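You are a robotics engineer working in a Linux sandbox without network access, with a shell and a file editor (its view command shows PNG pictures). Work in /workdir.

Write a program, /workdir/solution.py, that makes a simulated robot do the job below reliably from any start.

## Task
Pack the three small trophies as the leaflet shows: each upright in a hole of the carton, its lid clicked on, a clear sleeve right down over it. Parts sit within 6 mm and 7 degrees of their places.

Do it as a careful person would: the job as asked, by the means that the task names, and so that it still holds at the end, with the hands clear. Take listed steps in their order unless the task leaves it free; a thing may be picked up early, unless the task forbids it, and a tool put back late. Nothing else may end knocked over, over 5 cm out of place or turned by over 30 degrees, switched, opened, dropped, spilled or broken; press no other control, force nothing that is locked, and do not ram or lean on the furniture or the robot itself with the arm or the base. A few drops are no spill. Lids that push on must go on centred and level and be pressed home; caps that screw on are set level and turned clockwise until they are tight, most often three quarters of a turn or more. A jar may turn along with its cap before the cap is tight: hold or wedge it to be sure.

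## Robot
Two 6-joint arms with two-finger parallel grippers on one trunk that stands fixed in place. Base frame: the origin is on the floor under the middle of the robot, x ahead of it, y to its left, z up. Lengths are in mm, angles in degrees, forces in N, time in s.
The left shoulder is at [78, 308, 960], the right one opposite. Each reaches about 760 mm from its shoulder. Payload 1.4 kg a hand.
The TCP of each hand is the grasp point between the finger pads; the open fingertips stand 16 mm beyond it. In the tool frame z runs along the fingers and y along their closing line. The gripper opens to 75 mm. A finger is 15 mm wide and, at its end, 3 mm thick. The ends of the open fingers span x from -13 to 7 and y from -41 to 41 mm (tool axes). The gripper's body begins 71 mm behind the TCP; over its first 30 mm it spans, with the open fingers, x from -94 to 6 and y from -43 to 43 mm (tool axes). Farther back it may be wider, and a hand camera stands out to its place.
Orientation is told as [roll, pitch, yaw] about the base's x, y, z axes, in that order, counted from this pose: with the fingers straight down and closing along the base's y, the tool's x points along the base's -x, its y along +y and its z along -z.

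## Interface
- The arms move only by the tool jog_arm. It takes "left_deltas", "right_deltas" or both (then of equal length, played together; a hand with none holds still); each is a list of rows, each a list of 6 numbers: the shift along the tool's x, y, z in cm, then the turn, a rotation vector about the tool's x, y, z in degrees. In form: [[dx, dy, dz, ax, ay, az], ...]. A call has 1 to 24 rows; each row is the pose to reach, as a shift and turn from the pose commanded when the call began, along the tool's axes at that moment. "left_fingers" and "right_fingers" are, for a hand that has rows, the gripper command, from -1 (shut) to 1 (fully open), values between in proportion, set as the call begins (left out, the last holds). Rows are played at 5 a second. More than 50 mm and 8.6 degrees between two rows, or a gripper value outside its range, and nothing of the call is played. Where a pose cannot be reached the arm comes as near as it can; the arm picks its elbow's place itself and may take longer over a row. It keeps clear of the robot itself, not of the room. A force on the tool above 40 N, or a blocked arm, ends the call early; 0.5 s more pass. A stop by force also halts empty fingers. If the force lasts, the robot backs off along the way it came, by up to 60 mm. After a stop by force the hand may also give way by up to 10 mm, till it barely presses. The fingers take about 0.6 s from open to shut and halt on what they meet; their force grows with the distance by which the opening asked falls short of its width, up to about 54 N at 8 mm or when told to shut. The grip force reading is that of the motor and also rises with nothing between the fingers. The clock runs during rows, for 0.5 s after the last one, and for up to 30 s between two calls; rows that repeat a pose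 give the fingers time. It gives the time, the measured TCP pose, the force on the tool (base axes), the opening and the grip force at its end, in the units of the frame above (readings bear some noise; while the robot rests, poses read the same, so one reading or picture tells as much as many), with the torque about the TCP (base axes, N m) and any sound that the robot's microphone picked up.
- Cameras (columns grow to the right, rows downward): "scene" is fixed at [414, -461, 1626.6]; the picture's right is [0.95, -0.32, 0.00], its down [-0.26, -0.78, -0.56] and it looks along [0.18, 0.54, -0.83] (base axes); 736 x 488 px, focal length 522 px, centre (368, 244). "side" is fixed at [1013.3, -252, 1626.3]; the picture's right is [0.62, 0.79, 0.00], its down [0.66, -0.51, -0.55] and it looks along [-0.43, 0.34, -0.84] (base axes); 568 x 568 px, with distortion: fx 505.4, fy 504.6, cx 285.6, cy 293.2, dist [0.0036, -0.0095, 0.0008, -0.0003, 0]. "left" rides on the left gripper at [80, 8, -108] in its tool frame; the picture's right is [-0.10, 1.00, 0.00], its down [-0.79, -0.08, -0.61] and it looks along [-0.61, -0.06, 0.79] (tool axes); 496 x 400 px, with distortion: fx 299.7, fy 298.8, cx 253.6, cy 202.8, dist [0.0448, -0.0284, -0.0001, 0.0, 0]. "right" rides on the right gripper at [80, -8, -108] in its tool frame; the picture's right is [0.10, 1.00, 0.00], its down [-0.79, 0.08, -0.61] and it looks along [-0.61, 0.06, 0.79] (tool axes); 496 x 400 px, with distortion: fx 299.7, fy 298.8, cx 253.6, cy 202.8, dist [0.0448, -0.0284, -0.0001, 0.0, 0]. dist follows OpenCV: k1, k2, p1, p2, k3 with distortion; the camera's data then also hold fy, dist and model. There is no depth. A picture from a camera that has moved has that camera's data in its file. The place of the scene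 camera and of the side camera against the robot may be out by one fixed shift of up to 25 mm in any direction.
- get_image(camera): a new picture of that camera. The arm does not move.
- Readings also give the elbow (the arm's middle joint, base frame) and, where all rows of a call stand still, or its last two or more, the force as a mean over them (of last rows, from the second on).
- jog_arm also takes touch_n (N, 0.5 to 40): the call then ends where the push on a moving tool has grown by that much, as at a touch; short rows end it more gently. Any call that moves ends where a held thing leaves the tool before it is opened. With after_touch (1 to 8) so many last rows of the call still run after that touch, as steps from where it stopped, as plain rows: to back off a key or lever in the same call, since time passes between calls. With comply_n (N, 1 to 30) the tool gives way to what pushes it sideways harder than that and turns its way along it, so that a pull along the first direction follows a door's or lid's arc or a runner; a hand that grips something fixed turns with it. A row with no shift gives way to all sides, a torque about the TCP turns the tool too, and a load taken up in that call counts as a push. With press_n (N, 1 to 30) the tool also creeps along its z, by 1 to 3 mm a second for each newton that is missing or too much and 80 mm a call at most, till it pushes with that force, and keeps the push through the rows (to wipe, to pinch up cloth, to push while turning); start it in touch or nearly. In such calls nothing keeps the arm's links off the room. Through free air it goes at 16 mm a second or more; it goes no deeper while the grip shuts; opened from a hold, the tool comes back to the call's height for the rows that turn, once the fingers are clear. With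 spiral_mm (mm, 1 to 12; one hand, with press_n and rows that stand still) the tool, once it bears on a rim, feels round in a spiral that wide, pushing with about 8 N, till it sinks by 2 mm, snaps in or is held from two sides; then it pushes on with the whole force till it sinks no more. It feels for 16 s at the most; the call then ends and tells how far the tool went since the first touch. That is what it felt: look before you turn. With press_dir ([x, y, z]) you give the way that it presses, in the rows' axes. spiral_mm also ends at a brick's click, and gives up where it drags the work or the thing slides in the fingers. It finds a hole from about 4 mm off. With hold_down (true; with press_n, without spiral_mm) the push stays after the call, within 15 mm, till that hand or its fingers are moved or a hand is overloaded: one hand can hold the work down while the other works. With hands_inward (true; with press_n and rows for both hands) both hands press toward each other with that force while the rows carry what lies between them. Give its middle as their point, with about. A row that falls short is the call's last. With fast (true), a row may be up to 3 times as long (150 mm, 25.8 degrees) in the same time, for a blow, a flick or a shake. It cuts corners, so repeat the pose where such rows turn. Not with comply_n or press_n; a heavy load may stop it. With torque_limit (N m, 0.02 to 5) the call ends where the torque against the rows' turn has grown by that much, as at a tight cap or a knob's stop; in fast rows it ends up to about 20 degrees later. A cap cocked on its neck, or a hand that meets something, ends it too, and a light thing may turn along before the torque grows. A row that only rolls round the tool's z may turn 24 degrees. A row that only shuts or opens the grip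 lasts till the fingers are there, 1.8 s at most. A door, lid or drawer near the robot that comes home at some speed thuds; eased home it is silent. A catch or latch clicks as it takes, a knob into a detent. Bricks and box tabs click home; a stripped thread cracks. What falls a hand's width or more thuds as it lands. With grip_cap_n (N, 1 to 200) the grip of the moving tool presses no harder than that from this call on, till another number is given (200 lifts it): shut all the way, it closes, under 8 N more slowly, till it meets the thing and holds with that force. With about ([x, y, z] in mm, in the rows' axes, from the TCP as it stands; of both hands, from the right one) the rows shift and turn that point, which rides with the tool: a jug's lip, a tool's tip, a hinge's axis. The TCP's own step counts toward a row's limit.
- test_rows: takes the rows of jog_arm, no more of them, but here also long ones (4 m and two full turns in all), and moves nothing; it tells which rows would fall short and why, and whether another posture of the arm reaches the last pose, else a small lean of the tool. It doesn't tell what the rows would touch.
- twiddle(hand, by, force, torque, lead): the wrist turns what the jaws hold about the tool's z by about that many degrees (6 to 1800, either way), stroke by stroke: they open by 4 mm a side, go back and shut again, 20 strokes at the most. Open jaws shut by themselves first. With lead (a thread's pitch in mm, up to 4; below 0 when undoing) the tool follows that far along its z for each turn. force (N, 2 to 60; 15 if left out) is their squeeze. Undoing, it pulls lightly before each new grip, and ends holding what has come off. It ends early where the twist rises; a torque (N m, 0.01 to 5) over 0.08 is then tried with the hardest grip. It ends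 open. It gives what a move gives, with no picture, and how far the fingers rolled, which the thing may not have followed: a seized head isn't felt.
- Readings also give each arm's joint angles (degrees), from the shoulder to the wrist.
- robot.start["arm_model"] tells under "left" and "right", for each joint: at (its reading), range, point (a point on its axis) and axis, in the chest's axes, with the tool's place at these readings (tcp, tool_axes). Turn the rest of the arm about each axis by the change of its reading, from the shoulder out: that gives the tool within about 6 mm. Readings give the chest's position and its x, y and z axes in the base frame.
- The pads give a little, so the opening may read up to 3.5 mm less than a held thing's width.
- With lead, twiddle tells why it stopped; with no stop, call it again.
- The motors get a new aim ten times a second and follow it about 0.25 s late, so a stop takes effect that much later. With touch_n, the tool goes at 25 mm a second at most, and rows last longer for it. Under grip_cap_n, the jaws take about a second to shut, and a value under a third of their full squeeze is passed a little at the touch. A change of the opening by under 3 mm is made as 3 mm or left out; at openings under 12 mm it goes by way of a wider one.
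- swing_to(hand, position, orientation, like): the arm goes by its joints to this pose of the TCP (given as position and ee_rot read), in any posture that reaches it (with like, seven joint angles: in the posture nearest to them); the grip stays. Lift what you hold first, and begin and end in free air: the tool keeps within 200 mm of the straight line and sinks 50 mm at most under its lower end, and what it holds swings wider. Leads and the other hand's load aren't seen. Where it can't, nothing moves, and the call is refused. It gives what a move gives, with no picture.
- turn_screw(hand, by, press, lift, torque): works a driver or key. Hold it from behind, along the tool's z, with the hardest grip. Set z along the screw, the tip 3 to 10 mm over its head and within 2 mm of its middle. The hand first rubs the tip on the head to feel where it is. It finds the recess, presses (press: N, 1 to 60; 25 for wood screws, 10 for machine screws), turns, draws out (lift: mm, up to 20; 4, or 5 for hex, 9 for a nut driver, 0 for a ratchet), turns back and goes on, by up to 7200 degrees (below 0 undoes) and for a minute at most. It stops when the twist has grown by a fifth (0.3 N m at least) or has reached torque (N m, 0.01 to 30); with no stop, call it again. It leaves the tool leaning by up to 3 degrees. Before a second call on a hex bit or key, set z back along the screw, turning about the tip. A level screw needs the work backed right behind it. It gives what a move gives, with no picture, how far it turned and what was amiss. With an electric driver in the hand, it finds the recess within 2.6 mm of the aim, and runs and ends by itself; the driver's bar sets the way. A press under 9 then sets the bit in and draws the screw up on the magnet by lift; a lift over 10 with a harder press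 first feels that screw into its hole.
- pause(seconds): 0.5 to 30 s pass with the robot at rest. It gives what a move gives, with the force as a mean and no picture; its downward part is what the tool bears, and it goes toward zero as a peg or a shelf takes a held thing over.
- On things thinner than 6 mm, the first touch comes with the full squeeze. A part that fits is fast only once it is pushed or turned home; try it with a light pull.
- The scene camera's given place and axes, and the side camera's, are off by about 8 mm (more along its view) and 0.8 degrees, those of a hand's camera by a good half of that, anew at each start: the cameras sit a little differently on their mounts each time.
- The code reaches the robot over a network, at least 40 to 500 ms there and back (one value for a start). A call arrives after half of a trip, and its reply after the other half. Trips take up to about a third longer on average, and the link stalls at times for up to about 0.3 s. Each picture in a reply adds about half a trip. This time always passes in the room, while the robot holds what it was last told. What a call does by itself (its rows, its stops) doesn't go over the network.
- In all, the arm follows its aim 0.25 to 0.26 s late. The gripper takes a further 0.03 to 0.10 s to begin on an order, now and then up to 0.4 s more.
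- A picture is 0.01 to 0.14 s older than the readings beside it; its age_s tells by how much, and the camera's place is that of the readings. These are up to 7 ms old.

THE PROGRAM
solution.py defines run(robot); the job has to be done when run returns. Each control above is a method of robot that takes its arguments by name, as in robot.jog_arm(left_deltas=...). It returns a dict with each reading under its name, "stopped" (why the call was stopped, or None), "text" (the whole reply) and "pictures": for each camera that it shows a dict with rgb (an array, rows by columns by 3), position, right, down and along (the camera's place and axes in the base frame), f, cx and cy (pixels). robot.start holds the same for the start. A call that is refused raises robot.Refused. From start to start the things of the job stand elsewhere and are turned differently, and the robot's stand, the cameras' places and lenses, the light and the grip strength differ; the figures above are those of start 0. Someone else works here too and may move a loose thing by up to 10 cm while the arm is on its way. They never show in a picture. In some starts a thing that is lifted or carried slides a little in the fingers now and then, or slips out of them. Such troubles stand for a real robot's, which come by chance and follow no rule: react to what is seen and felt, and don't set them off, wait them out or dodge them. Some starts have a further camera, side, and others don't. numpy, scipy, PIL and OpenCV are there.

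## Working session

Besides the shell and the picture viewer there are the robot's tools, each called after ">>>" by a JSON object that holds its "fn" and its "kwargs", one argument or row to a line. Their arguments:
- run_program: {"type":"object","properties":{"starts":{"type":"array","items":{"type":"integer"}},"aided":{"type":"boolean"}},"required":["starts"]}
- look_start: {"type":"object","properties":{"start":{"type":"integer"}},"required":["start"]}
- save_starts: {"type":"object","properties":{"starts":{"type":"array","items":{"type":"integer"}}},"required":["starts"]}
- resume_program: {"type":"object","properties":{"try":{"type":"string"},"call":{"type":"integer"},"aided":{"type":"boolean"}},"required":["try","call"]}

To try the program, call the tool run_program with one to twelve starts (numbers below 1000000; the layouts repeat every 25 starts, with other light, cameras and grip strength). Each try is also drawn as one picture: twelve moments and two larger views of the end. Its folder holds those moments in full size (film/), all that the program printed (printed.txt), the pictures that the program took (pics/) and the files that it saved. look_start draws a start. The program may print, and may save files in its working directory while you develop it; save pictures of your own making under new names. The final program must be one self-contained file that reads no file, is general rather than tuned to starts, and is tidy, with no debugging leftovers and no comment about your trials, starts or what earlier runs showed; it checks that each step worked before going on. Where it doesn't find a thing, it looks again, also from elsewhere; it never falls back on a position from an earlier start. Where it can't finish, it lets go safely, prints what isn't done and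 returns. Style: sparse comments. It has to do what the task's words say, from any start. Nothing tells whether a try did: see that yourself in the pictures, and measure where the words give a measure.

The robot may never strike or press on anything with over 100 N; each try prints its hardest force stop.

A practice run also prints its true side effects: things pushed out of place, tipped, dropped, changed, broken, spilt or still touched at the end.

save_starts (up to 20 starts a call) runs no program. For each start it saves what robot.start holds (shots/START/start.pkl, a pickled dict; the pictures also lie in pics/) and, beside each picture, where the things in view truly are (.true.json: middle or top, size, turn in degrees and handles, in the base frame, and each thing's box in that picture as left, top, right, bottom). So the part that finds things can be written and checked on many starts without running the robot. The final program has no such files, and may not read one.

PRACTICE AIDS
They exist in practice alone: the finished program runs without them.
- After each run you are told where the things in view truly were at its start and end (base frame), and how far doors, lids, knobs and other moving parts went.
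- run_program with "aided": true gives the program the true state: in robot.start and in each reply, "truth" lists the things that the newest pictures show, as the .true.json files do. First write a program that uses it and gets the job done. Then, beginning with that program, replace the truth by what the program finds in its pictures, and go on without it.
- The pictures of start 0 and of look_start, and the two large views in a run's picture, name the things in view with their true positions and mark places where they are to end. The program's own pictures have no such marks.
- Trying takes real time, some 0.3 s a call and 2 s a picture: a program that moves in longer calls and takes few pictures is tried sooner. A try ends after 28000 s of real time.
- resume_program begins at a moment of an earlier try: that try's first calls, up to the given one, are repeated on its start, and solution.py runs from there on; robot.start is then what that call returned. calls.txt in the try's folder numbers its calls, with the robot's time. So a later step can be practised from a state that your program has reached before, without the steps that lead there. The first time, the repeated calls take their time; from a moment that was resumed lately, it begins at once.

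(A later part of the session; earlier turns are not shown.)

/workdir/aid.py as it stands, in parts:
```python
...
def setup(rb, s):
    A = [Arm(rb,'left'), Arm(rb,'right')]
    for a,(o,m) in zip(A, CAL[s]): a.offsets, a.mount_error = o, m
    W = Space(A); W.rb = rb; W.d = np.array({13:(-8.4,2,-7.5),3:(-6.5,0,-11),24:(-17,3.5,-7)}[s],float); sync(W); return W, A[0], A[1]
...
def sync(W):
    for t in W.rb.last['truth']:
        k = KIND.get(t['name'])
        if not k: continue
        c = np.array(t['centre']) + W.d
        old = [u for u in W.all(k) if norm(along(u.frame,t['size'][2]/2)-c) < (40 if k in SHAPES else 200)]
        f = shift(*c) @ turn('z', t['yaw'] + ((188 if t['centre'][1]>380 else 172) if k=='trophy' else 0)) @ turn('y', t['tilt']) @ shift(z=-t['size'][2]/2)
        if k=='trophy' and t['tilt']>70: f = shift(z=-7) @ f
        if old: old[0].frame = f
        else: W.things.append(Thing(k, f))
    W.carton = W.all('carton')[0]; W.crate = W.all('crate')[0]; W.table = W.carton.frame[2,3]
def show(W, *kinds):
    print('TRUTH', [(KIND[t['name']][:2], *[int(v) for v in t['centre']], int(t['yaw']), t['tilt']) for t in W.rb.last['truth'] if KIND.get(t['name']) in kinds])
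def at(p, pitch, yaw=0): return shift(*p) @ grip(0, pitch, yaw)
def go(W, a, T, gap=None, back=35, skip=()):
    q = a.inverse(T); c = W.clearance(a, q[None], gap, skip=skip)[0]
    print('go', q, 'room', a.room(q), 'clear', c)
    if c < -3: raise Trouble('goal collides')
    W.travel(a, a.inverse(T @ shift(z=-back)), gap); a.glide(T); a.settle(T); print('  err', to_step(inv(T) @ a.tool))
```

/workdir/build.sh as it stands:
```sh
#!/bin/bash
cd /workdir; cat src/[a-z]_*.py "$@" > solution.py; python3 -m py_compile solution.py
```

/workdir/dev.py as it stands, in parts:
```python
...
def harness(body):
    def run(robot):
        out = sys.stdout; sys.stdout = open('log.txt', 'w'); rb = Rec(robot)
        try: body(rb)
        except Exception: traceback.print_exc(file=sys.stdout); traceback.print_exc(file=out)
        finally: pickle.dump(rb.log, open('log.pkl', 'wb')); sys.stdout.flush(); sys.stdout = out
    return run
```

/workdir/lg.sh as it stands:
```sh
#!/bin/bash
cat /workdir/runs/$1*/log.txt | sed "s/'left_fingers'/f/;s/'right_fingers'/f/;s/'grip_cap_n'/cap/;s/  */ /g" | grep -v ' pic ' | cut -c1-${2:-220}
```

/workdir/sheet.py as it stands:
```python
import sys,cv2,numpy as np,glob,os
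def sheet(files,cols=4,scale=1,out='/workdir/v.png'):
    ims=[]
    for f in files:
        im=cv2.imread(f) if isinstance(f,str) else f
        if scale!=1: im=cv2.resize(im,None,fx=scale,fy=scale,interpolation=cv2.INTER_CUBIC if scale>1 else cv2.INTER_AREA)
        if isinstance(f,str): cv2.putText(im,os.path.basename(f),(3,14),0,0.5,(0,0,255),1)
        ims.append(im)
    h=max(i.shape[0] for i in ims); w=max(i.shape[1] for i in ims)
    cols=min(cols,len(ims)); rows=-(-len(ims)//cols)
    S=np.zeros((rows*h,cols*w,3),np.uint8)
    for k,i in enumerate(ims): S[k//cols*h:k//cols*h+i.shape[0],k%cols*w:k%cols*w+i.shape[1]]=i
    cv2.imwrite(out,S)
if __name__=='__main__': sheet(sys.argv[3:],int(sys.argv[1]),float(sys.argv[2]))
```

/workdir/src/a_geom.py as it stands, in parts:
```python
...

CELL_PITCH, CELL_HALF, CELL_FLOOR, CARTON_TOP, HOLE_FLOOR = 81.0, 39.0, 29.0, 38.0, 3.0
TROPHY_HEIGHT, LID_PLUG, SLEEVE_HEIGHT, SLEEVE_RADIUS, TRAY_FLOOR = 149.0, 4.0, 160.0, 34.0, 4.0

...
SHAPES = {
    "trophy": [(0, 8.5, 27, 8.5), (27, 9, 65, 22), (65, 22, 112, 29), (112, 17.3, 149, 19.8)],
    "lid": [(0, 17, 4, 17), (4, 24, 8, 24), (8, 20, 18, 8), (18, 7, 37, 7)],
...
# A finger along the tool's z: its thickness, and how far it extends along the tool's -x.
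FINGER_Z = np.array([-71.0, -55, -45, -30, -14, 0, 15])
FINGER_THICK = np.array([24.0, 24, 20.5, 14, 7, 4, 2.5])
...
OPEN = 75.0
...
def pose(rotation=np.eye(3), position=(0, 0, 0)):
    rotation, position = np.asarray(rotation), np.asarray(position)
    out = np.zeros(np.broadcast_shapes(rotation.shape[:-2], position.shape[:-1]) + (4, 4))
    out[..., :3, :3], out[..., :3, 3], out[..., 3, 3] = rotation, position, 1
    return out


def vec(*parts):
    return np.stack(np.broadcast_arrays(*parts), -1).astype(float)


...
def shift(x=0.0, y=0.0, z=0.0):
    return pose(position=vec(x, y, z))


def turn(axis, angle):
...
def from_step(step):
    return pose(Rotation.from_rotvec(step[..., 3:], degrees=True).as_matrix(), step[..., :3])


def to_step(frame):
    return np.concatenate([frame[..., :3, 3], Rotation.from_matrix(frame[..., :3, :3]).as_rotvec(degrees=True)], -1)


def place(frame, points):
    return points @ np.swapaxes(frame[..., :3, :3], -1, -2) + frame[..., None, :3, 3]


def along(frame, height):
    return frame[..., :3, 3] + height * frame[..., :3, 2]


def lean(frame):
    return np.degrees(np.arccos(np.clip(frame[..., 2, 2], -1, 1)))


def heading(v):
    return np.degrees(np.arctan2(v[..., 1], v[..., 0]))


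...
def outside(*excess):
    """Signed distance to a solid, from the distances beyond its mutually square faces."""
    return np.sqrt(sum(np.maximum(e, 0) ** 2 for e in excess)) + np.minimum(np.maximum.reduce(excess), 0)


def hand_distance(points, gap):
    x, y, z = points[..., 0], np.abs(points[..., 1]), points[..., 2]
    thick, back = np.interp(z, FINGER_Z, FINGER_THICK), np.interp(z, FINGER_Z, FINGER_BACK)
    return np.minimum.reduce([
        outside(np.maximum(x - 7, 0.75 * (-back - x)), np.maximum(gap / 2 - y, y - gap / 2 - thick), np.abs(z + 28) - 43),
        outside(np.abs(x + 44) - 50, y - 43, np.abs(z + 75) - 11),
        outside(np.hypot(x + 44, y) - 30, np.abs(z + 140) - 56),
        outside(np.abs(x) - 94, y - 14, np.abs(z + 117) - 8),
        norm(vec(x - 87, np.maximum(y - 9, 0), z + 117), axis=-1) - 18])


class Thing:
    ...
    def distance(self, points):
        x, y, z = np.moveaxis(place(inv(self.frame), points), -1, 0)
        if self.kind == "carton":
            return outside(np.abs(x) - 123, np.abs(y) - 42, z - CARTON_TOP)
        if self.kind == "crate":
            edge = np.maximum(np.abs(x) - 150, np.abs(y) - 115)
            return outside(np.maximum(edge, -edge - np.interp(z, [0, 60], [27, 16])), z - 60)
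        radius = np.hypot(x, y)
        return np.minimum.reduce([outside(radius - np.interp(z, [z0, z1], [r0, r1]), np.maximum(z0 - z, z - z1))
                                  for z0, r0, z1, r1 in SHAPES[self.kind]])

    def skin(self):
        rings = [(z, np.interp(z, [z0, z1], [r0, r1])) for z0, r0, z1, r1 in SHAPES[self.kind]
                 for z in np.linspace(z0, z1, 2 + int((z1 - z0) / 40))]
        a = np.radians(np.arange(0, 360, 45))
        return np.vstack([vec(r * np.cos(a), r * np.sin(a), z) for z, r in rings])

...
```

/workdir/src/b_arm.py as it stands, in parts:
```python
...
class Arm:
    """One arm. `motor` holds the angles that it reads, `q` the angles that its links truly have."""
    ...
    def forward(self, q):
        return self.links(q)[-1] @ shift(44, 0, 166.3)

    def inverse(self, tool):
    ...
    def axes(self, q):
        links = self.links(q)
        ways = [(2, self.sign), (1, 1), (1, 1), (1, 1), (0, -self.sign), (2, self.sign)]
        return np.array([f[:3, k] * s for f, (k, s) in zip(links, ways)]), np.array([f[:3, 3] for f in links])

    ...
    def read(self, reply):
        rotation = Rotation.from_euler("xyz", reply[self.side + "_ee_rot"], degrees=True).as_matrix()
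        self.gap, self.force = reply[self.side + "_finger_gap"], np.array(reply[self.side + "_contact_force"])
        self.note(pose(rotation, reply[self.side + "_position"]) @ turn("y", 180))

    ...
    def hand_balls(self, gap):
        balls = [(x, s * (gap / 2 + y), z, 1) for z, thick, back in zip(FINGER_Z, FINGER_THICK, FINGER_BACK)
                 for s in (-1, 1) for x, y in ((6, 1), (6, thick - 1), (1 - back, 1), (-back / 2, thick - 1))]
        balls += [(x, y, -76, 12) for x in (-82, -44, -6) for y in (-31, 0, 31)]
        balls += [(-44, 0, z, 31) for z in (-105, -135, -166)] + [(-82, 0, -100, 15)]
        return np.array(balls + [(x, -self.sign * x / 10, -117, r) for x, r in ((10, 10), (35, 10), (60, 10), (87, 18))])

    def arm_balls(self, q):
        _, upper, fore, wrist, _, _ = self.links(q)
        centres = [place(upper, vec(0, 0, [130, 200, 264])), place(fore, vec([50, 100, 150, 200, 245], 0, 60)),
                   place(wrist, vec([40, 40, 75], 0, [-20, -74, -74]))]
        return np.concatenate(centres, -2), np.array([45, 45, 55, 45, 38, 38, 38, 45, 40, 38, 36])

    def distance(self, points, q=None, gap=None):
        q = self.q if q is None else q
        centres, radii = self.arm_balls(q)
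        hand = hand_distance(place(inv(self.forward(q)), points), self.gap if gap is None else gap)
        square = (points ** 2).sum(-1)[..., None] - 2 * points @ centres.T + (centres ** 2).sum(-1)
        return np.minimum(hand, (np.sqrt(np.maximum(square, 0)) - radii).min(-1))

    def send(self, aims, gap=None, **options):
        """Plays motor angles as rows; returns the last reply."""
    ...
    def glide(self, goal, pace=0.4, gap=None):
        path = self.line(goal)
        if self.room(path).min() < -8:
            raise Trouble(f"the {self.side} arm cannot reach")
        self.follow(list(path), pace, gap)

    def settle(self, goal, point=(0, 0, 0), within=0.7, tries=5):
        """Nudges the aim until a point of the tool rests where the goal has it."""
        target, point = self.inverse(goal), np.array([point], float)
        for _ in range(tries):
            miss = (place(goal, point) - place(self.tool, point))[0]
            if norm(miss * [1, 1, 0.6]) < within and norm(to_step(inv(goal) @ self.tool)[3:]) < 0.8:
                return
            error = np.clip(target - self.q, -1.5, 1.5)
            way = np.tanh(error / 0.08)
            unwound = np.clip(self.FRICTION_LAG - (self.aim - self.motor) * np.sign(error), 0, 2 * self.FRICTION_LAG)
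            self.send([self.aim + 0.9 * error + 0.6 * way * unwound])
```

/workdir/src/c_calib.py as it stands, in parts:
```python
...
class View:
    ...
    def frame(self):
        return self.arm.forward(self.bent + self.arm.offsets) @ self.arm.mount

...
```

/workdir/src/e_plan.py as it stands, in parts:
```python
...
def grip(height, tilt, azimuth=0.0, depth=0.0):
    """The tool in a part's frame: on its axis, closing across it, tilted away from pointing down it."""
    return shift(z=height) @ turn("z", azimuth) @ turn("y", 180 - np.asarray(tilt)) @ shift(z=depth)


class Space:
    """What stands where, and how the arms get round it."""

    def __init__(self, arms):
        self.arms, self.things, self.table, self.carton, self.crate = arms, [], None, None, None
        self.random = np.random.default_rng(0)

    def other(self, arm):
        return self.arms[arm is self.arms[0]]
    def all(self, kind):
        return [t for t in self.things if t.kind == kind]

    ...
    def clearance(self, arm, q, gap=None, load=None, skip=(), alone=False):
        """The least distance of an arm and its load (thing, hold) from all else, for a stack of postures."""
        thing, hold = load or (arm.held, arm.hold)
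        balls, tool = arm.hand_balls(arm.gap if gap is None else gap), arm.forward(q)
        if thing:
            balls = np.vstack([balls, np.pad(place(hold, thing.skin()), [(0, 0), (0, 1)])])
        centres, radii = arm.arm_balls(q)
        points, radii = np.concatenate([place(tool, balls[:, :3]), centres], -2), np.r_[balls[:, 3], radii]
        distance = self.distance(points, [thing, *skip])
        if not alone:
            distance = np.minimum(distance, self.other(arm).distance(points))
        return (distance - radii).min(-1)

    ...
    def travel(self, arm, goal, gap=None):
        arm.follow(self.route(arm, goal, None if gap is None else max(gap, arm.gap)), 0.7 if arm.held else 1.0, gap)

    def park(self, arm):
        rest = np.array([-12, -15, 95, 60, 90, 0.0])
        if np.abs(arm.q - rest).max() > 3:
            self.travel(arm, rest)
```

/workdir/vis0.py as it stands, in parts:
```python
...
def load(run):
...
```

View /workdir/v.png

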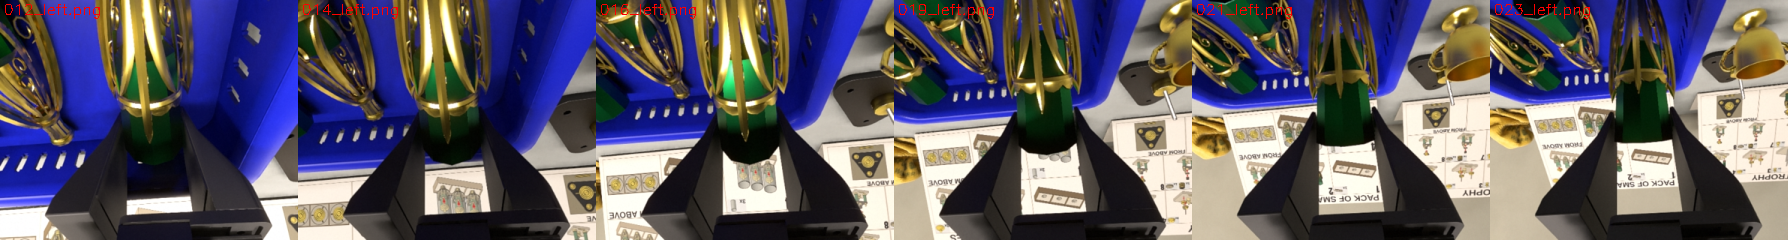

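```bash
cd /workdir
python3 - <<'E'
s=open('src/a_geom.py').read()
s=s.replace("(112, 17.3, 149, 19.8)","(112, 18.5, 149, 21.6)").replace("-30, -14, 0, 15])","-30, -14, 0, 17])").replace("np.abs(z + 28) - 43","np.abs(z + 27) - 44")
s=s.replace("return outside(np.maximum(edge, -edge - np.interp(z, [0, 60], [27, 16])), z - 60)","return np.minimum(outside(np.maximum(edge, -edge - np.interp(z, [0, 60], [27, 16])), z - 60), outside(edge, z - CRATE_FLOOR))")
s=s.replace("SLEEVE_RADIUS, TRAY_FLOOR = 149.0, 4.0, 160.0, 34.0, 4.0","SLEEVE_RADIUS = 149.0, 4.0, 160.0, 34.0\nTRAY_FLOOR, CRATE_FLOOR = 4.0, 8.0")
open('src/a_geom.py','w').write(s)
s=open('src/e_plan.py').read().rstrip('\n')+'\n'
s=s.replace('''class Space:''','''def holds(height, tilts, depth):
    return vec(height, np.r_[tilts, -np.array(tilts)[np.array(tilts) > 0]], depth)


# Ways to hold a part, as rows of height, tilt and depth: to set it in its place, and merely to carry it.
SETTING_HOLDS = {"trophy": holds(141, range(0, 91, 5), -2), "lid": holds(29, range(0, 66, 3), -5), "sleeve": holds(143, range(0, 91, 5), 0)}
CARRYING_HOLDS = {"trophy": np.vstack([holds(88, range(45, 136, 5), -8), holds(139, range(40, 141, 5), -3), holds(13, range(70, 161, 15), -3)]),
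                  "lid": np.zeros((0, 3)), "sleeve": holds(80, range(45, 136, 10), 0)}
APPROACH_GAP = {"trophy": 60.0, "lid": 32.0, "sleeve": OPEN}


class Space:''')
s+='''
    def rate(self, arm, thing, frame, rows, lift):
        """For each hold on a part at this frame: its cost (infinite if it can't be done) and the best tool pose."""
        height, tilt, depth = rows.T[..., None]
        level = shift(*frame[:3, 3]) @ turn("z", heading(frame[:3, 2])) @ turn("y", lean(frame))
        tools = level @ grip(height, tilt, np.arange(0, 360, 5), depth)
        q, raised = arm.inverse(tools), arm.inverse(shift(z=lift) @ tools)
        room = np.minimum(arm.room(q), arm.room(raised))
        roll = np.abs(tools[..., 2, 1])
        able = (room > -7) & (roll < 0.45)
        cost = np.full(able.shape, np.inf)
        if able.any():
            clear = self.clearance(arm, q[able], APPROACH_GAP[thing.kind], (None, None), [thing], alone=True)
            cost[able] = np.where(clear > 0.5, 12 / (np.abs(clear) + 2), np.inf) + np.exp(-room[able] / 10) + 8 * roll[able]
        best = cost.argmin(1)
        return cost.min(1), tools[np.arange(len(rows)), best]

    def meeting(self, thing, giver, given, given_cost, taker, taken, taken_cost):
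        """Draws poses at which one hand can take a part from the other; returns the giver's hold and both tools."""
        draw, count, found = self.random, 60000, []
        mine, theirs = (draw.choice(len(c), count, p=np.exp(2 * (c.min() - c)) / np.exp(2 * (c.min() - c)).sum()) for c in (given_cost, taken_cost))
        spots = place(self.crate.frame, draw.uniform([-80, -60, 110], [420, 130, 300], (count, 3)))
        frames = pose(position=spots) @ turn("z", draw.uniform(0, 360, count)) @ turn("y", draw.uniform(10, 130, count)) @ shift(z=-100)
        gives = frames @ turn("z", draw.uniform(0, 360, count)) @ given[mine]
        takes = frames @ turn("z", draw.uniform(0, 360, count)) @ taken[theirs]
        room = np.minimum(giver.room(giver.inverse(gives)), taker.room(taker.inverse(takes)))
        cost = given_cost[mine] + taken_cost[theirs] + 2 * np.exp(-room / 15) + (spots[:, 2] - self.table) / 200
        cost[(room < 5) | (np.abs(given[mine, 2, 3] - taken[theirs, 2, 3]) < 40)] = np.inf
        gap = APPROACH_GAP[thing.kind]
        for i in np.argsort(cost)[:min(150, np.isfinite(cost).sum())]:
            giving, taking = giver.inverse(gives[i] @ shift(z=[0, -45])), taker.inverse(takes[i] @ shift(z=[0, -45]))
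            if min(giver.room(giving).min(), taker.room(taking).min()) < 0:
                continue
            points, radii = taker.balls(taking, gap)
            apart = min((giver.distance(points, q, gap) - radii).min() for q in giving)
            if apart > 10 and min(self.clearance(giver, giving, gap, (thing, inv(given[mine[i]])), alone=True).min(),
                                  self.clearance(taker, taking, gap, (None, None), [thing], alone=True).min()) > 18:
                found.append((cost[i] + 25 / apart, i))
        if found:
            i = min(found)[1]
            return mine[i], gives[i], takes[i]


'''
old=s[s.index("        balls, tool = arm.hand_balls("):s.index("        distance = self.distance(points, [thing")]
s=s.replace(old,'''        points, radii = arm.balls(q, arm.gap if gap is None else gap, place(hold, thing.skin()) if thing else np.zeros((0, 3)))
''')
open('src/e_plan.py','w').write(s)
s=open('src/b_arm.py').read()
s=s.replace('''    def distance(self, points, q=None''','''    def balls(self, q, gap, load=np.zeros((0, 3))):
        hand = np.vstack([self.hand_balls(gap), np.pad(load, [(0, 0), (0, 1)])])
        centres, radii = self.arm_balls(q)
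        return np.concatenate([place(self.forward(q), hand[:, :3]), centres], -2), np.r_[hand[:, 3], radii]

    def distance(self, points, q=None''')
old=s[s.index("    def settle("):]
s=s.replace(old,'''    def settle(self, goal, point=(0, 0, 0), within=1.0, tries=5):
        """Nudges the aim until a point of the tool rests where the goal has it."""
        target, point = self.inverse(goal), np.array([point], float)
        for _ in range(tries):
            miss = (place(goal, point) - place(self.tool, point))[0]
            if norm(miss * [1, 1, 0.6]) < within and norm(to_step(inv(goal) @ self.tool)[3:]) < 1:
                return
            self.send([self.aim + np.clip(target - self.q, -1, 1)])


''')
open('src/b_arm.py','w').write(s)
E
cat > exp.py <<'E'
def G(rows): return grip(rows[:,0], rows[:,1], 0, rows[:,2])
def push(a, F, point, q0):
    ax, at_ = a.axes(a.q); return q0 + np.degrees((ax * np.cross((point - at_) / 1000, F)).sum(1) / [80,80,80,40,10,10])
def body(rb):
    W, L, R = setup(rb, 13)
    pic = lambda a: rb.get_image(camera=a.side)
    W.park(R)
    tr = W.all('trophy')[2]; goal = W.carton.frame @ shift(81, 0, 3)
    t=time.time()
    c1, T1 = W.rate(L, tr, tr.frame, CARRYING_HOLDS['trophy'], 70); c2, T2 = W.rate(R, tr, goal, SETTING_HOLDS['trophy'], 50); print(c1, c2)
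    i, give, take = W.meeting(tr, L, G(CARRYING_HOLDS['trophy']), c1, R, G(SETTING_HOLDS['trophy']), c2); print(CARRYING_HOLDS['trophy'][i], L.inverse(give), R.inverse(take), time.time()-t)
    go(W, L, T1[i], 60, 50, [tr]); L.send([L.aim], 0, grip_cap_n=25); L.take(tr); L.glide(shift(z=70) @ T1[i]); pic(L); show(W, 'trophy')
    W.travel(L, L.inverse(give)); pic(L); show(W, 'trophy')
    W.travel(R, R.inverse(take @ shift(z=-45)), 60); pic(R); R.glide(take); R.settle(take); pic(R); R.send([R.aim], 0, grip_cap_n=25); pic(R); R.take(tr)
    L.send([L.aim], 60); L.held = None; L.glide(give @ shift(z=-45)); pic(L); pic(R); W.park(L); show(W, 'trophy', 'carton')
    def seat(a, th, goal, lift):
        T = goal @ turn('z', np.arange(0, 360, 5)) @ inv(a.hold); q = a.inverse(T)
        sc = np.minimum(np.minimum(a.room(q), a.room(a.inverse(shift(z=lift) @ T))), 30) + np.minimum(W.clearance(a, q, APPROACH_GAP[th.kind], (None, None), [th]), 30) - abs(q[:,4]-90)*.1 - abs(q[:,5])*.05
        return T[sc.argmax()]
    def cart():
        t = [t for t in rb.last['truth'] if 'carton' in t['name']][0]; W.carton.frame = shift(*(t['centre'] + W.d - [0,0,19])) @ turn('z', t['yaw']); return W.carton.frame @ shift(81, 0, 3)
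    for k in range(2):
        T = seat(R, tr, cart(), 50); W.travel(R, R.inverse(shift(z=50) @ T)); pic(R); show(W, 'trophy', 'carton'); print('BELIEF', tr.middle - W.d)
    goal = cart()
    W.travel(L, L.inverse(at(goal[:3,3] + [20, 150, 150], 15, -70))); pic(L)
    R.glide(shift(z=30) @ T); R.settle(shift(z=30) @ T, R.hold[:3,3]); pic(L); R.glide(shift(z=2) @ T, 0.2); print('IN', tr.frame[:3,3] - goal[:3,3]); pic(L); show(W, 'trophy', 'carton')
    for k in range(3): R.send([R.inverse(shift(z=-3) @ R.forward(R.aim))]); print('IN', tr.frame[:3,3] - goal[:3,3])
    R.send([R.motor + (R.aim - R.motor) * .3]); R.send([R.aim], 60); R.held = None; R.glide(shift(z=45) @ T); pic(L); pic(R); show(W, 'trophy', 'carton'); tr.frame = goal
run = harness(body)
E
./build.sh dev.py aid.py exp.py
```

```text
(no output)
```

>>> {"fn": "run_program", "kwargs": {
  "starts": [13],
  "aided": true
}}

```text
start 13: the program ran to its end; ended at 14 s after 7 calls; force stops 0; side effects: none; picture: runs/013_start13/film.png
truly, at the start (base frame, mm): three-cell carton middle [385.0, 1.0, 757.0], turned -93.0 degrees; small trophy middle [431.0, 394.0, 767.0], turned 168.0 degrees; clear sleeve middle [355.0, -279.0, 822.0], turned -89.0 degrees; small trophy middle [429.0, 313.0, 767.0], turned 5.0 degrees; clear sleeve middle [457.0, -277.0, 822.0], turned -89.0 degrees; small trophy middle [422.0, 232.0, 767.0], turned -175.0 degrees; clear sleeve middle [559.0, -275.0, 822.0], turned -89.0 degrees; small lid middle [365.0, -187.0, 761.0], turned -89.0 degrees; small lid middle [455.0, -185.0, 761.0], turned -89.0 degrees; small lid middle [545.0, -184.0, 761.0], turned -89.0 degrees; small crate middle [428.0, 313.0, 768.0], turned -93.0 degrees; champion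 plate middle [363.0, 543.0, 773.0], turned -90.0 degrees; slotted block middle [363.0, 543.0, 753.0], turned -90.0 degrees; two-handled cup middle [463.0, 534.0, 774.0], turned -90.0 degrees; sleeve tray middle [456.0, -237.0, 744.0], turned -89.0 degrees; folded yellow t-shirt middle [484.0, -487.0, 790.0], turned -90.0 degrees
truly, at the end (base frame, mm): three-cell carton middle [385.0, 1.0, 757.0], turned -93.0 degrees; small trophy middle [432.0, 394.0, 767.0], turned 168.0 degrees; clear sleeve middle [355.0, -279.0, 822.0], turned -89.0 degrees; small trophy middle [429.0, 313.0, 767.0], turned -12.0 degrees; clear sleeve middle [457.0, -277.0, 822.0], turned -89.0 degrees; small trophy middle [433.0, 225.0, 767.0], turned 154.0 degrees; clear sleeve middle [559.0, -275.0, 822.0], turned -89.0 degrees; small lid middle [365.0, -187.0, 761.0], turned -89.0 degrees; small lid middle [455.0, -185.0, 761.0], turned -89.0 degrees; small lid middle [545.0, -184.0, 761.0], turned -89.0 degrees; small crate middle [428.0, 313.0, 768.0], turned -93.0 degrees; packing leaflet middle [785.0, 230.0, 871.0], turned -90.0 degrees; two-handled cup middle [463.0, 534.0, 774.0], turned -90.0 degrees; folded yellow t-shirt middle [484.0, -487.0, 790.0], turned -90.0 degrees; champion plate middle [363.0, 543.0, 773.0], turned -90.0 degrees; folded yellow t-shirt middle [492.0, -481.0, 769.0], turned -88.0 degrees
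Traceback (most recent call last):
  File "solution.py", line 694, in run
    try: body(rb)
         ~~~~^^^^
  File "solution.py", line 735, in body
    W.travel(L, L.inverse(give)); pic(L); show(W, 'trophy')
    ~~~~~~~~^^^^^^^^^^^^^^^^^^^^
  File "solution.py", line 625, in travel
    arm.follow(self.route(arm, goal, None if gap is None else max(gap, arm.gap)), 0.7 if arm.held else 1.0, gap)
    ~~~~~~~~~~^^^^^^^^^^^^^^^^^^^^^^^^^^^^^^^^^^^^^^^^^^^^^^^^^^^^^^^^^^^^^^^^^^^^^^^^^^^^^^^^^^^^^^^^^^^^^^^^^^
  File "solution.py", line 291, in follow
    raise Trouble(f"the {self.side} arm was held up ({reply['stopped']})")
<run_path>.Trouble: the left arm was held up (stopped in row 6 (left hand): the held thing left the tool; the commanded pose is now the measured one)
```

```bash
cd /workdir && ./lg.sh 013 260; python3 sheet.py 5 0.75 $(ls runs/013_start13/pics/*.png | tail -n +5)
```

```text
 #1 t=2.1 r 7 p [360.6, -365.5, 1109.3] F [0.6, 0.1, -0.4] gap 74.9 0.1 
[ inf inf inf inf inf inf 2.11 1.89 1.7 1.81 1.92 2.03 2.13 2.21 2.26 2.29 2.9 inf inf inf inf inf inf inf inf inf inf inf inf inf inf inf inf inf inf inf inf inf inf
 inf inf inf inf inf inf inf inf inf 1.98 2.09 2.17 2.22 2.23 2.19 2.11 inf inf inf inf inf inf inf inf inf inf inf inf inf inf inf inf inf inf inf inf inf inf inf
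 inf inf inf inf inf inf inf inf inf inf inf inf inf inf inf inf] [0.3 0.31 0.27 0.24 0.21 0.18 0.18 0.19 0.2 0.22 0.25 0.3 0.39 0.5 0.64 0.78 0.84 1.67 inf 0.27 0.26 0.27 0.28 0.3 0.31 0.33 0.36 0.4 0.6 1.23 3.24 3.8 5.17 inf inf inf inf]
[88. 90. -8.] [ 16.12 20.44 120.73 20.84 39.18 -31.94] [33.27 50.73 64.86 52.85 47.24 22.53] 0.5061302185058594
go [ 9.78 41.4 99.73 33.91 90.59 6.76] room 54.460468400448555 clear 4.68791578778189
 #2 t=4.9 l 8 {f: 0.6} p [426.5, 226.4, 816.2] F [-2.3, 1.4, 0.5] gap 60.2 0.0 
 #3 t=6.9 l 6 p [434.6, 227.0, 766.7] F [-1.3, -0.2, 0.6] gap 60.2 0.0 
 err [ 0.27 -0.55 0.18 -0.13 0.24 0.2 ]
 #4 t=8.4 l 1 {cap: 25, f: -1.0} p [436.4, 226.7, 770.4] F [-7.7, 0.1, 2.6] gap 48.6 21.7 
 #5 t=10.8 l 8 p [433.3, 226.4, 834.7] F [0.1, 1.2, -1.8] gap 48.3 21.8 
TRUTH [('tr', 432, 394, 767, 168, 85), ('tr', 429, 313, 767, 5, 85), ('tr', 420, 235, 834, 122, 84)]
 #7 t=13.8 l 17 p [438.0, 189.4, 876.2] F [-6.1, 1.7, 0.1] gap 20.5 0.1 stopped in row 6 (left hand): the held thing left the tool; the commanded pose is now the measured one {'stopped in row 6 (left hand)': 'the held thing left the tool; the commanded pose is
Traceback (most recent call last):
 File "solution.py", line 694, in run
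 try: body(rb)
 ~~~~^^^^
 File "solution.py", line 735, in body
 W.travel(L, L.inverse(give)); pic(L); show(W, 'trophy')
 ~~~~~~~~^^^^^^^^^^^^^^^^^^^^
 File "solution.py", line 625, in travel
 arm.follow(self.route(arm, goal, None if gap is None else max(gap, arm.gap)), 0.7 if arm.held else 1.0, gap)
 ~~~~~~~~~~^^^^^^^^^^^^^^^^^^^^^^^^^^^^^^^^^^^^^^^^^^^^^^^^^^^^^^^^^^^^^^^^^^^^^^^^^^^^^^^^^^^^^^^^^^^^^^^^^^
 File "solution.py", line 291, in follow
 raise Trouble(f"the {self.side} arm was held up ({reply['stopped']})")
<run_path>.Trouble: the left arm was held up (stopped in row 6 (left hand): the held thing left the tool; the commanded pose is now the measured one)
```

View /workdir/v.png

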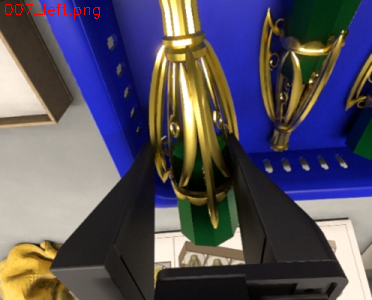

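```bash
cd /workdir && sed -i 's/np.vstack(\[holds(88, range(45, 136, 5), -8), holds(139, range(40, 141, 5), -3), holds(13, range(70, 161, 15), -3)\])/np.vstack([holds(139, range(40, 141, 5), -3), holds(13, range(50, 141, 5), -10)])/' src/e_plan.py && sed -i "s/f = shift(z=-7) @ f/f = shift(z=-5.5) @ f/" aid.py && sed -i "s/; print(c1, c2)//" exp.py && ./build.sh dev.py aid.py exp.py
```

```text
(no output)
```

>>> {"fn": "run_program", "kwargs": {
  "starts": [13],
  "aided": true
}}

```text
start 13: the program ran to its end; ended at 56 s after 38 calls; force stops 0; side effects: none; picture: runs/014_start13/film.png
truly, at the start (base frame, mm): three-cell carton middle [385.0, 1.0, 757.0], turned -93.0 degrees; small trophy middle [431.0, 394.0, 767.0], turned 168.0 degrees; clear sleeve middle [355.0, -279.0, 822.0], turned -89.0 degrees; small trophy middle [429.0, 313.0, 767.0], turned 5.0 degrees; clear sleeve middle [457.0, -277.0, 822.0], turned -89.0 degrees; small trophy middle [422.0, 232.0, 767.0], turned -175.0 degrees; clear sleeve middle [559.0, -275.0, 822.0], turned -89.0 degrees; small lid middle [365.0, -187.0, 761.0], turned -89.0 degrees; small lid middle [455.0, -185.0, 761.0], turned -89.0 degrees; small lid middle [545.0, -184.0, 761.0], turned -89.0 degrees; small crate middle [428.0, 313.0, 768.0], turned -93.0 degrees; champion plate middle [363.0, 543.0, 773.0], turned -90.0 degrees; slotted block middle [363.0, 543.0, 753.0], turned -90.0 degrees; two-handled cup middle [463.0, 534.0, 774.0], turned -90.0 degrees; sleeve tray middle [456.0, -237.0, 744.0], turned -89.0 degrees; folded yellow t-shirt middle [484.0, -487.0, 790.0], turned -90.0 degrees
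truly, at the end (base frame, mm): three-cell carton middle [386.0, 1.0, 757.0], turned -93.0 degrees; small trophy middle [432.0, 394.0, 767.0], turned 168.0 degrees; clear sleeve middle [355.0, -279.0, 822.0], turned -89.0 degrees; small trophy middle [429.0, 313.0, 767.0], turned 5.0 degrees; clear sleeve middle [457.0, -277.0, 822.0], turned -89.0 degrees; small trophy middle [380.0, -76.0, 817.0], turned 127.0 degrees; clear sleeve middle [559.0, -275.0, 822.0], turned -89.0 degrees; small lid middle [365.0, -187.0, 761.0], turned -89.0 degrees; small lid middle [455.0, -185.0, 761.0], turned -89.0 degrees; small lid middle [545.0, -184.0, 761.0], turned -89.0 degrees; sleeve tray middle [456.0, -237.0, 744.0], turned -89.0 degrees; small crate middle [428.0, 313.0, 768.0], turned -94.0 degrees; packing leaflet middle [785.0, 230.0, 871.0], turned -90.0 degrees; yellow t-shirt middle [785.0, -110.0, 770.0], its own corners (two of the hem, then the upper outer ends) [[706.0, -115.0, 740.0], [778.0, -107.0, 740.0], [835.0, -209.0, 739.0], [730.0, -34.0, 739.0]], the middle of its top edge [869.0, -132.0, 743.0], 20% lying open; folded yellow t-shirt middle [484.0, -487.0, 790.0], turned -90.0 degrees; folded yellow t-shirt middle [492.0, -481.0, 769.0], turned -88.0 degrees
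```

```bash
cd /workdir && ./lg.sh 014 260; python3 sheet.py 5 0.75 $(ls runs/014_start13/pics/*.png | tail -n +5)
```

```text
 #1 t=2.1 r 7 p [360.6, -365.5, 1109.3] F [0.6, 0.1, -0.4] gap 74.9 0.1 
[ 13. 85. -10.] [ 18.4 17.68 142.18 -20.94 52.53 -64.37] [ 43.34 9.66 130.25 -14.99 88.9 40.96] 0.23956847190856934
go [ 10.95 33.7 115.78 30.52 90. 7.95] room 49.223130581078934 clear 2.1399218210187883
 #2 t=4.6 l 8 {f: 0.6} p [358.2, 228.9, 812.9] F [2.4, 0.8, 0.9] gap 60.2 0.0 
 #3 t=6.6 l 6 p [360.4, 230.4, 763.5] F [-1.0, 0.3, 2.0] gap 59.8 0.0 
 err [-0.15 -0.38 -1.36 -0.36 -0.01 0.07]
 #4 t=9.7 l 1 {cap: 25, f: -1.0} p [359.8, 229.7, 762.3] F [-0.9, -0.1, 0.2] gap 18.6 21.7 
 #5 t=12.1 l 8 p [358.3, 230.2, 830.8] F [0.6, -0.1, -0.9] gap 18.6 22.2 
TRUTH [('tr', 432, 394, 767, 168, 85), ('tr', 429, 313, 767, 5, 85), ('tr', 420, 230, 835, -173, 85)]
 #7 t=17.7 l 22 p [398.5, 111.8, 825.0] F [-0.4, -0.7, 2.0] gap 18.6 21.6 
TRUTH [('tr', 432, 394, 767, 168, 85), ('tr', 429, 313, 767, 5, 85), ('tr', 387, 74, 862, 111, 42)]
 #9 t=21.4 r 13 {f: 0.6} p [338.7, 5.5, 939.9] F [1.5, -0.8, 1.4] gap 60.2 0.0 
 #11 t=23.6 r 5 p [365.4, 28.1, 914.7] F [-1.5, -2.5, 0.9] gap 60.2 0.1 
 #12 t=24.6 r 1 p [365.9, 29.8, 915.9] F [3.2, 3.4, -0.2] gap 60.2 0.1 
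 #14 t=27.1 r 1 {cap: 25, f: -1.0} p [367.2, 29.7, 916.6] F [-0.1, -0.5, -0.2] gap 44.5 21.6 
 #16 t=29.1 l 1 {f: 0.6} p [398.0, 111.1, 825.2] F [-0.9, 0.3, 1.3] gap 60.2 0.0 
 #17 t=30.8 l 5 p [385.2, 143.9, 852.2] F [2.9, -0.9, -1.4] gap 60.2 0.2 
 #20 t=35.2 l 15 p [362.1, 359.6, 1109.9] F [-0.2, -1.2, -2.7] gap 60.2 0.0 
TRUTH [('ca', 385, 1, 757, -93, 0), ('tr', 432, 394, 767, 168, 85), ('tr', 429, 313, 767, 5, 85), ('tr', 386, 74, 862, 111, 42)]
 #21 t=38.7 r 13 p [377.6, -78.1, 931.5] F [-7.5, -3.5, -3.2] gap 44.5 21.8 
TRUTH [('ca', 385, 1, 757, -93, 0), ('tr', 432, 394, 767, 168, 85), ('tr', 429, 313, 767, 5, 85), ('tr', 372, -78, 861, 128, 0)]
BELIEF [379.99 -80.53 863.98]
 #23 t=40.1 r 2 p [377.1, -76.5, 933.0] F [-0.9, -0.6, -0.2] gap 44.5 21.2 
TRUTH [('ca', 385, 1, 757, -93, 0), ('tr', 432, 394, 767, 168, 85), ('tr', 429, 313, 767, 5, 85), ('tr', 373, -77, 862, 128, 0)]
BELIEF [380.71 -80.2 865.47]
 #25 t=43.6 l 12 p [394.0, 64.0, 891.2] F [-0.4, 0.0, 2.0] gap 60.2 0.0 
 #27 t=45.3 r 3 p [376.8, -76.7, 913.1] F [2.1, 1.0, 2.5] gap 44.5 20.8 
 #29 t=47.8 r 7 p [380.8, -76.4, 887.5] F [-0.3, -1.0, 2.2] gap 44.5 20.9 
IN [4.62 1.4 4.35]
TRUTH [('ca', 386, 1, 757, -93, 0), ('tr', 432, 394, 767, 168, 85), ('tr', 429, 313, 767, 5, 85), ('tr', 378, -77, 817, 127, 1)]
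 #31 t=49.1 r 1 p [380.9, -76.4, 887.4] F [0.3, -0.5, 3.5] gap 44.5 20.8 
IN [4.69 1.44 4.25]
 #32 t=50.0 r 1 p [381.0, -76.3, 887.3] F [1.0, -1.0, 6.3] gap 44.5 20.9 
IN [4.8 1.52 4.15]
 #33 t=51.0 r 1 p [382.7, -75.4, 886.8] F [1.9, 0.4, 8.2] gap 44.5 21.3 
IN [7.78 3.23 3.61]
 #34 t=51.9 r 1 p [383.8, -75.0, 887.6] F [1.6, -0.5, 2.5] gap 44.5 20.6 
 #35 t=53.1 r 1 {f: 0.6} p [385.0, -79.6, 885.5] F [0.2, -2.7, 0.2] gap 60.2 0.1 
 #36 t=55.0 r 6 p [378.3, -77.7, 927.9] F [-2.2, -1.4, -3.5] gap 60.5 0.1 
TRUTH [('ca', 386, 1, 757, -93, 0), ('tr', 432, 394, 767, 168, 85), ('tr', 429, 313, 767, 5, 85), ('tr', 380, -76, 817, 127, 0)]
```

View /workdir/v.png

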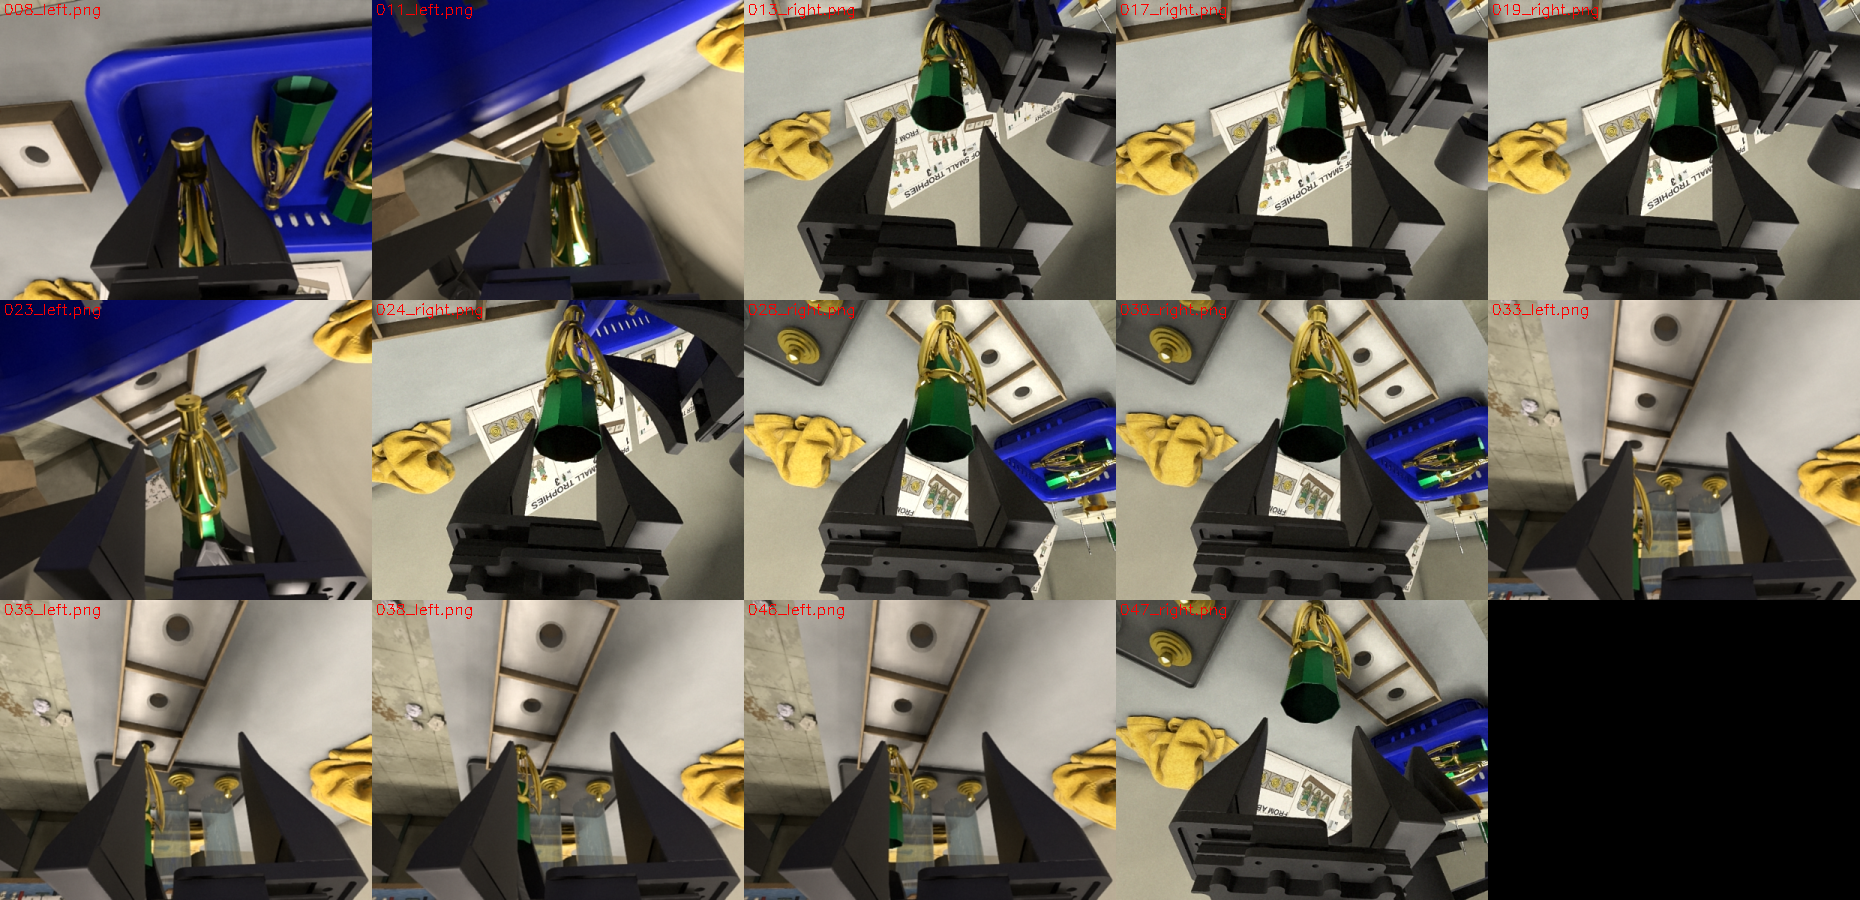

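```bash
cd /workdir && tail -5 runs/014_start13/calls.txt | cut -c1-200; sed -i 's/81.0, 39.0, 29.0, 38.0, 3.0/81.0, 39.0, 29.0, 38.0, 4.5/' src/a_geom.py; cat >> aid.py <<'E'
def G(rows): return grip(rows[:,0], rows[:,1], 0, rows[:,2])
def push(a, F, point, q0):
    ax, at_ = a.axes(a.q); return q0 + np.degrees((ax * np.cross((point - at_) / 1000, F)).sum(1) / [80,80,80,40,10,10])
def seat(W, a, th, goal, lift):
    T = goal @ turn('z', np.arange(0, 360, 5)) @ inv(a.hold); q = a.inverse(T)
    sc = np.minimum(np.minimum(a.room(q), a.room(a.inverse(shift(z=lift) @ T))), 30) + np.minimum(W.clearance(a, q, APPROACH_GAP[th.kind], (None, None), [th]), 30) - abs(q[:,4]-90)*.1 - abs(q[:,5])*.05
    return T[sc.argmax()]
def resume(rb, run):
    print(list(rb.start)); log = pickle.load(open(f'/workdir/runs/{run}/log.pkl','rb')); now = rb.start; rb.start = rb.last = log[0]
    W, L, R = setup(rb, int(run.split('start')[1])); rb.last = now; rb.log = log
    for a in W.arms: a.read(now); a.aim = a.motor.copy()
    return W, L, R
E
cat > exp.py <<'E'
def body(rb):
    W, L, R = resume(rb, '014_start13')
    R.aim = R.inverse(functools.reduce(lambda T, r: T @ from_step(np.array(r['call'][1]['right_deltas'][-1]) * [10,10,10,1,1,1]), [r for r in rb.log[1:] if 'right_deltas' in r['call'][1]], R.forward(Arm(rb,'right').motor)))
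    pic = lambda a: rb.get_image(camera=a.side)
    tr = W.all('trophy')[2]; tr.frame = W.carton.frame @ shift(81, 1, 4.5)
    W.travel(L, L.inverse(at(tr.frame[:3,3] + [30, 170, 210], 35, -95)), 75)
    lid = W.all('lid')[0]; goal = tr.frame @ shift(z=145); H = SETTING_HOLDS['lid']
    c1, T1 = W.rate(R, lid, lid.frame, H, 30); c2, T2 = W.rate(R, lid, goal, H, 30); i = (c1 + c2 + abs(H[:,1]-45)*.1).argmin(); print(H[i], c1[i], c2[i])
    go(W, R, T1[i], 32, 30, [lid]); pic(R); R.send([R.aim], 0, grip_cap_n=200); R.take(lid); R.glide(shift(z=30) @ T1[i]); pic(R); show(W, 'lid'); print('BELIEF', along(lid.frame,19) - W.d)
    T = seat(W, R, lid, goal, 30); W.travel(R, R.inverse(shift(z=30) @ T)); pic(R); pic(L)
    R.glide(shift(z=9) @ T); R.settle(shift(z=9) @ T); pic(R); pic(L); show(W, 'lid', 'trophy')
    R.glide(T, .2); q0 = R.motor.copy(); p = lid.frame[:3,3]
    for f in (0, 3, 6, 10, 14, 18, 22, 26, 30, 15, 0):
        r = R.send(list(np.linspace(R.aim, push(R, [0,0,-f], p, q0), 4)[1:])); print('PRESS', f, to_step(inv(shift(*goal[:3,3])) @ lid.frame)[:3], lean(lid.frame), R.motor - q0); show(W, 'lid')
        if f in (10, 30): pic(L)
    R.send([R.aim], 32); R.held = None; R.glide(shift(z=30) @ T); pic(R); pic(L); show(W, 'lid', 'trophy', 'carton'); lid.frame = goal
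    sl = W.all('sleeve')[0]; goal = W.carton.frame @ shift(81, 1, 29); H = SETTING_HOLDS['sleeve']
    c1, T1 = W.rate(R, sl, sl.frame, H, 60); c2, T2 = W.rate(R, sl, goal, H, 175); i = (c1 + c2 + abs(H[:,1]-50)*.05).argmin(); print(H[i], c1[i], c2[i])
    go(W, R, T1[i], 75, 50, [sl]); pic(R); show(W, 'sleeve')
    for n in (5, 10):
        R.send([R.aim]*2, 0, grip_cap_n=n); pic(R)
    R.take(sl); R.glide(shift(z=60) @ T1[i]); show(W, 'sleeve'); print('BELIEF', sl.middle - W.d)
    T = seat(W, R, sl, goal, 175); W.travel(R, R.inverse(shift(z=175) @ T)); pic(R); pic(L); show(W, 'sleeve'); print('BELIEF', sl.middle - W.d)
    for z in (130, 95, 50, 15, 0, -4):
        R.glide(shift(z=z) @ T); print('SL', sl.frame[:3,3] - goal[:3,3]); show(W, 'sleeve')
    pic(L); R.send([R.aim], 75); R.held = None; R.glide(shift(z=50) @ T); pic(R); pic(L); show(W, 'lid', 'trophy', 'carton', 'sleeve')
import functools
run = harness(body)
E
./build.sh dev.py aid.py exp.py
```

```text
34 51.9 s jog_arm
35 53.1 s jog_arm
36 55.0 s jog_arm
37 55.2 s get_image
38 55.6 s get_image
```

>>> {"fn": "resume_program", "kwargs": {
  "try": "014_start13",
  "call": 36,
  "aided": true
}}

```text
start 13: the program ran to its end; ended at 124 s after 51 calls; force stops 0; side effects: small sleeve is still touched; picture: runs/015_start13/film.png
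truly, at the start (base frame, mm): three-cell carton middle [385.0, 1.0, 757.0], turned -93.0 degrees; small trophy middle [431.0, 394.0, 767.0], turned 168.0 degrees; clear sleeve middle [355.0, -279.0, 822.0], turned -89.0 degrees; small trophy middle [429.0, 313.0, 767.0], turned 5.0 degrees; clear sleeve middle [457.0, -277.0, 822.0], turned -89.0 degrees; small trophy middle [422.0, 232.0, 767.0], turned -175.0 degrees; clear sleeve middle [559.0, -275.0, 822.0], turned -89.0 degrees; small lid middle [365.0, -187.0, 761.0], turned -89.0 degrees; small lid middle [455.0, -185.0, 761.0], turned -89.0 degrees; small lid middle [545.0, -184.0, 761.0], turned -89.0 degrees; small crate middle [428.0, 313.0, 768.0], turned -93.0 degrees; champion plate middle [363.0, 543.0, 773.0], turned -90.0 degrees; slotted block middle [363.0, 543.0, 753.0], turned -90.0 degrees; two-handled cup middle [463.0, 534.0, 774.0], turned -90.0 degrees; sleeve tray middle [456.0, -237.0, 744.0], turned -89.0 degrees; folded yellow t-shirt middle [484.0, -487.0, 790.0], turned -90.0 degrees
truly, at the end (base frame, mm): three-cell carton middle [386.0, 1.0, 757.0], turned -93.0 degrees; small trophy middle [432.0, 394.0, 767.0], turned 168.0 degrees; clear sleeve middle [406.0, -60.0, 931.0], turned -6.0 degrees; small trophy middle [429.0, 313.0, 767.0], turned 5.0 degrees; clear sleeve middle [457.0, -277.0, 822.0], turned -89.0 degrees; small trophy middle [386.0, -74.0, 817.0], turned 127.0 degrees; clear sleeve middle [559.0, -275.0, 822.0], turned -89.0 degrees; small lid middle [409.0, -45.0, 905.0], turned -10.0 degrees; small lid middle [455.0, -185.0, 761.0], turned -89.0 degrees; small lid middle [545.0, -184.0, 761.0], turned -89.0 degrees; small crate middle [428.0, 313.0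, 768.0], turned -94.0 degrees; sleeve tray middle [456.0, -237.0, 744.0], turned -89.0 degrees; packing leaflet middle [785.0, 230.0, 871.0], turned -90.0 degrees; yellow t-shirt middle [785.0, -110.0, 770.0], its own corners (two of the hem, then the upper outer ends) [[706.0, -115.0, 740.0], [778.0, -107.0, 740.0], [835.0, -209.0, 739.0], [730.0, -34.0, 739.0]], the middle of its top edge [869.0, -132.0, 743.0], 20% lying open
Traceback (most recent call last):
  File "solution.py", line 694, in run
    try: body(rb)
         ~~~~^^^^
  File "solution.py", line 759, in body
    R.glide(shift(z=z) @ T); print('SL', sl.frame[:3,3] - goal[:3,3]); show(W, 'sleeve')
    ~~~~~~~^^^^^^^^^^^^^^^^
  File "solution.py", line 303, in glide
    self.follow(list(path), pace, gap)
    ~~~~~~~~~~~^^^^^^^^^^^^^^^^^^^^^^^
  File "solution.py", line 291, in follow
    raise Trouble(f"the {self.side} arm was held up ({reply['stopped']})")
<run_path>.Trouble: the right arm was held up (None)
```

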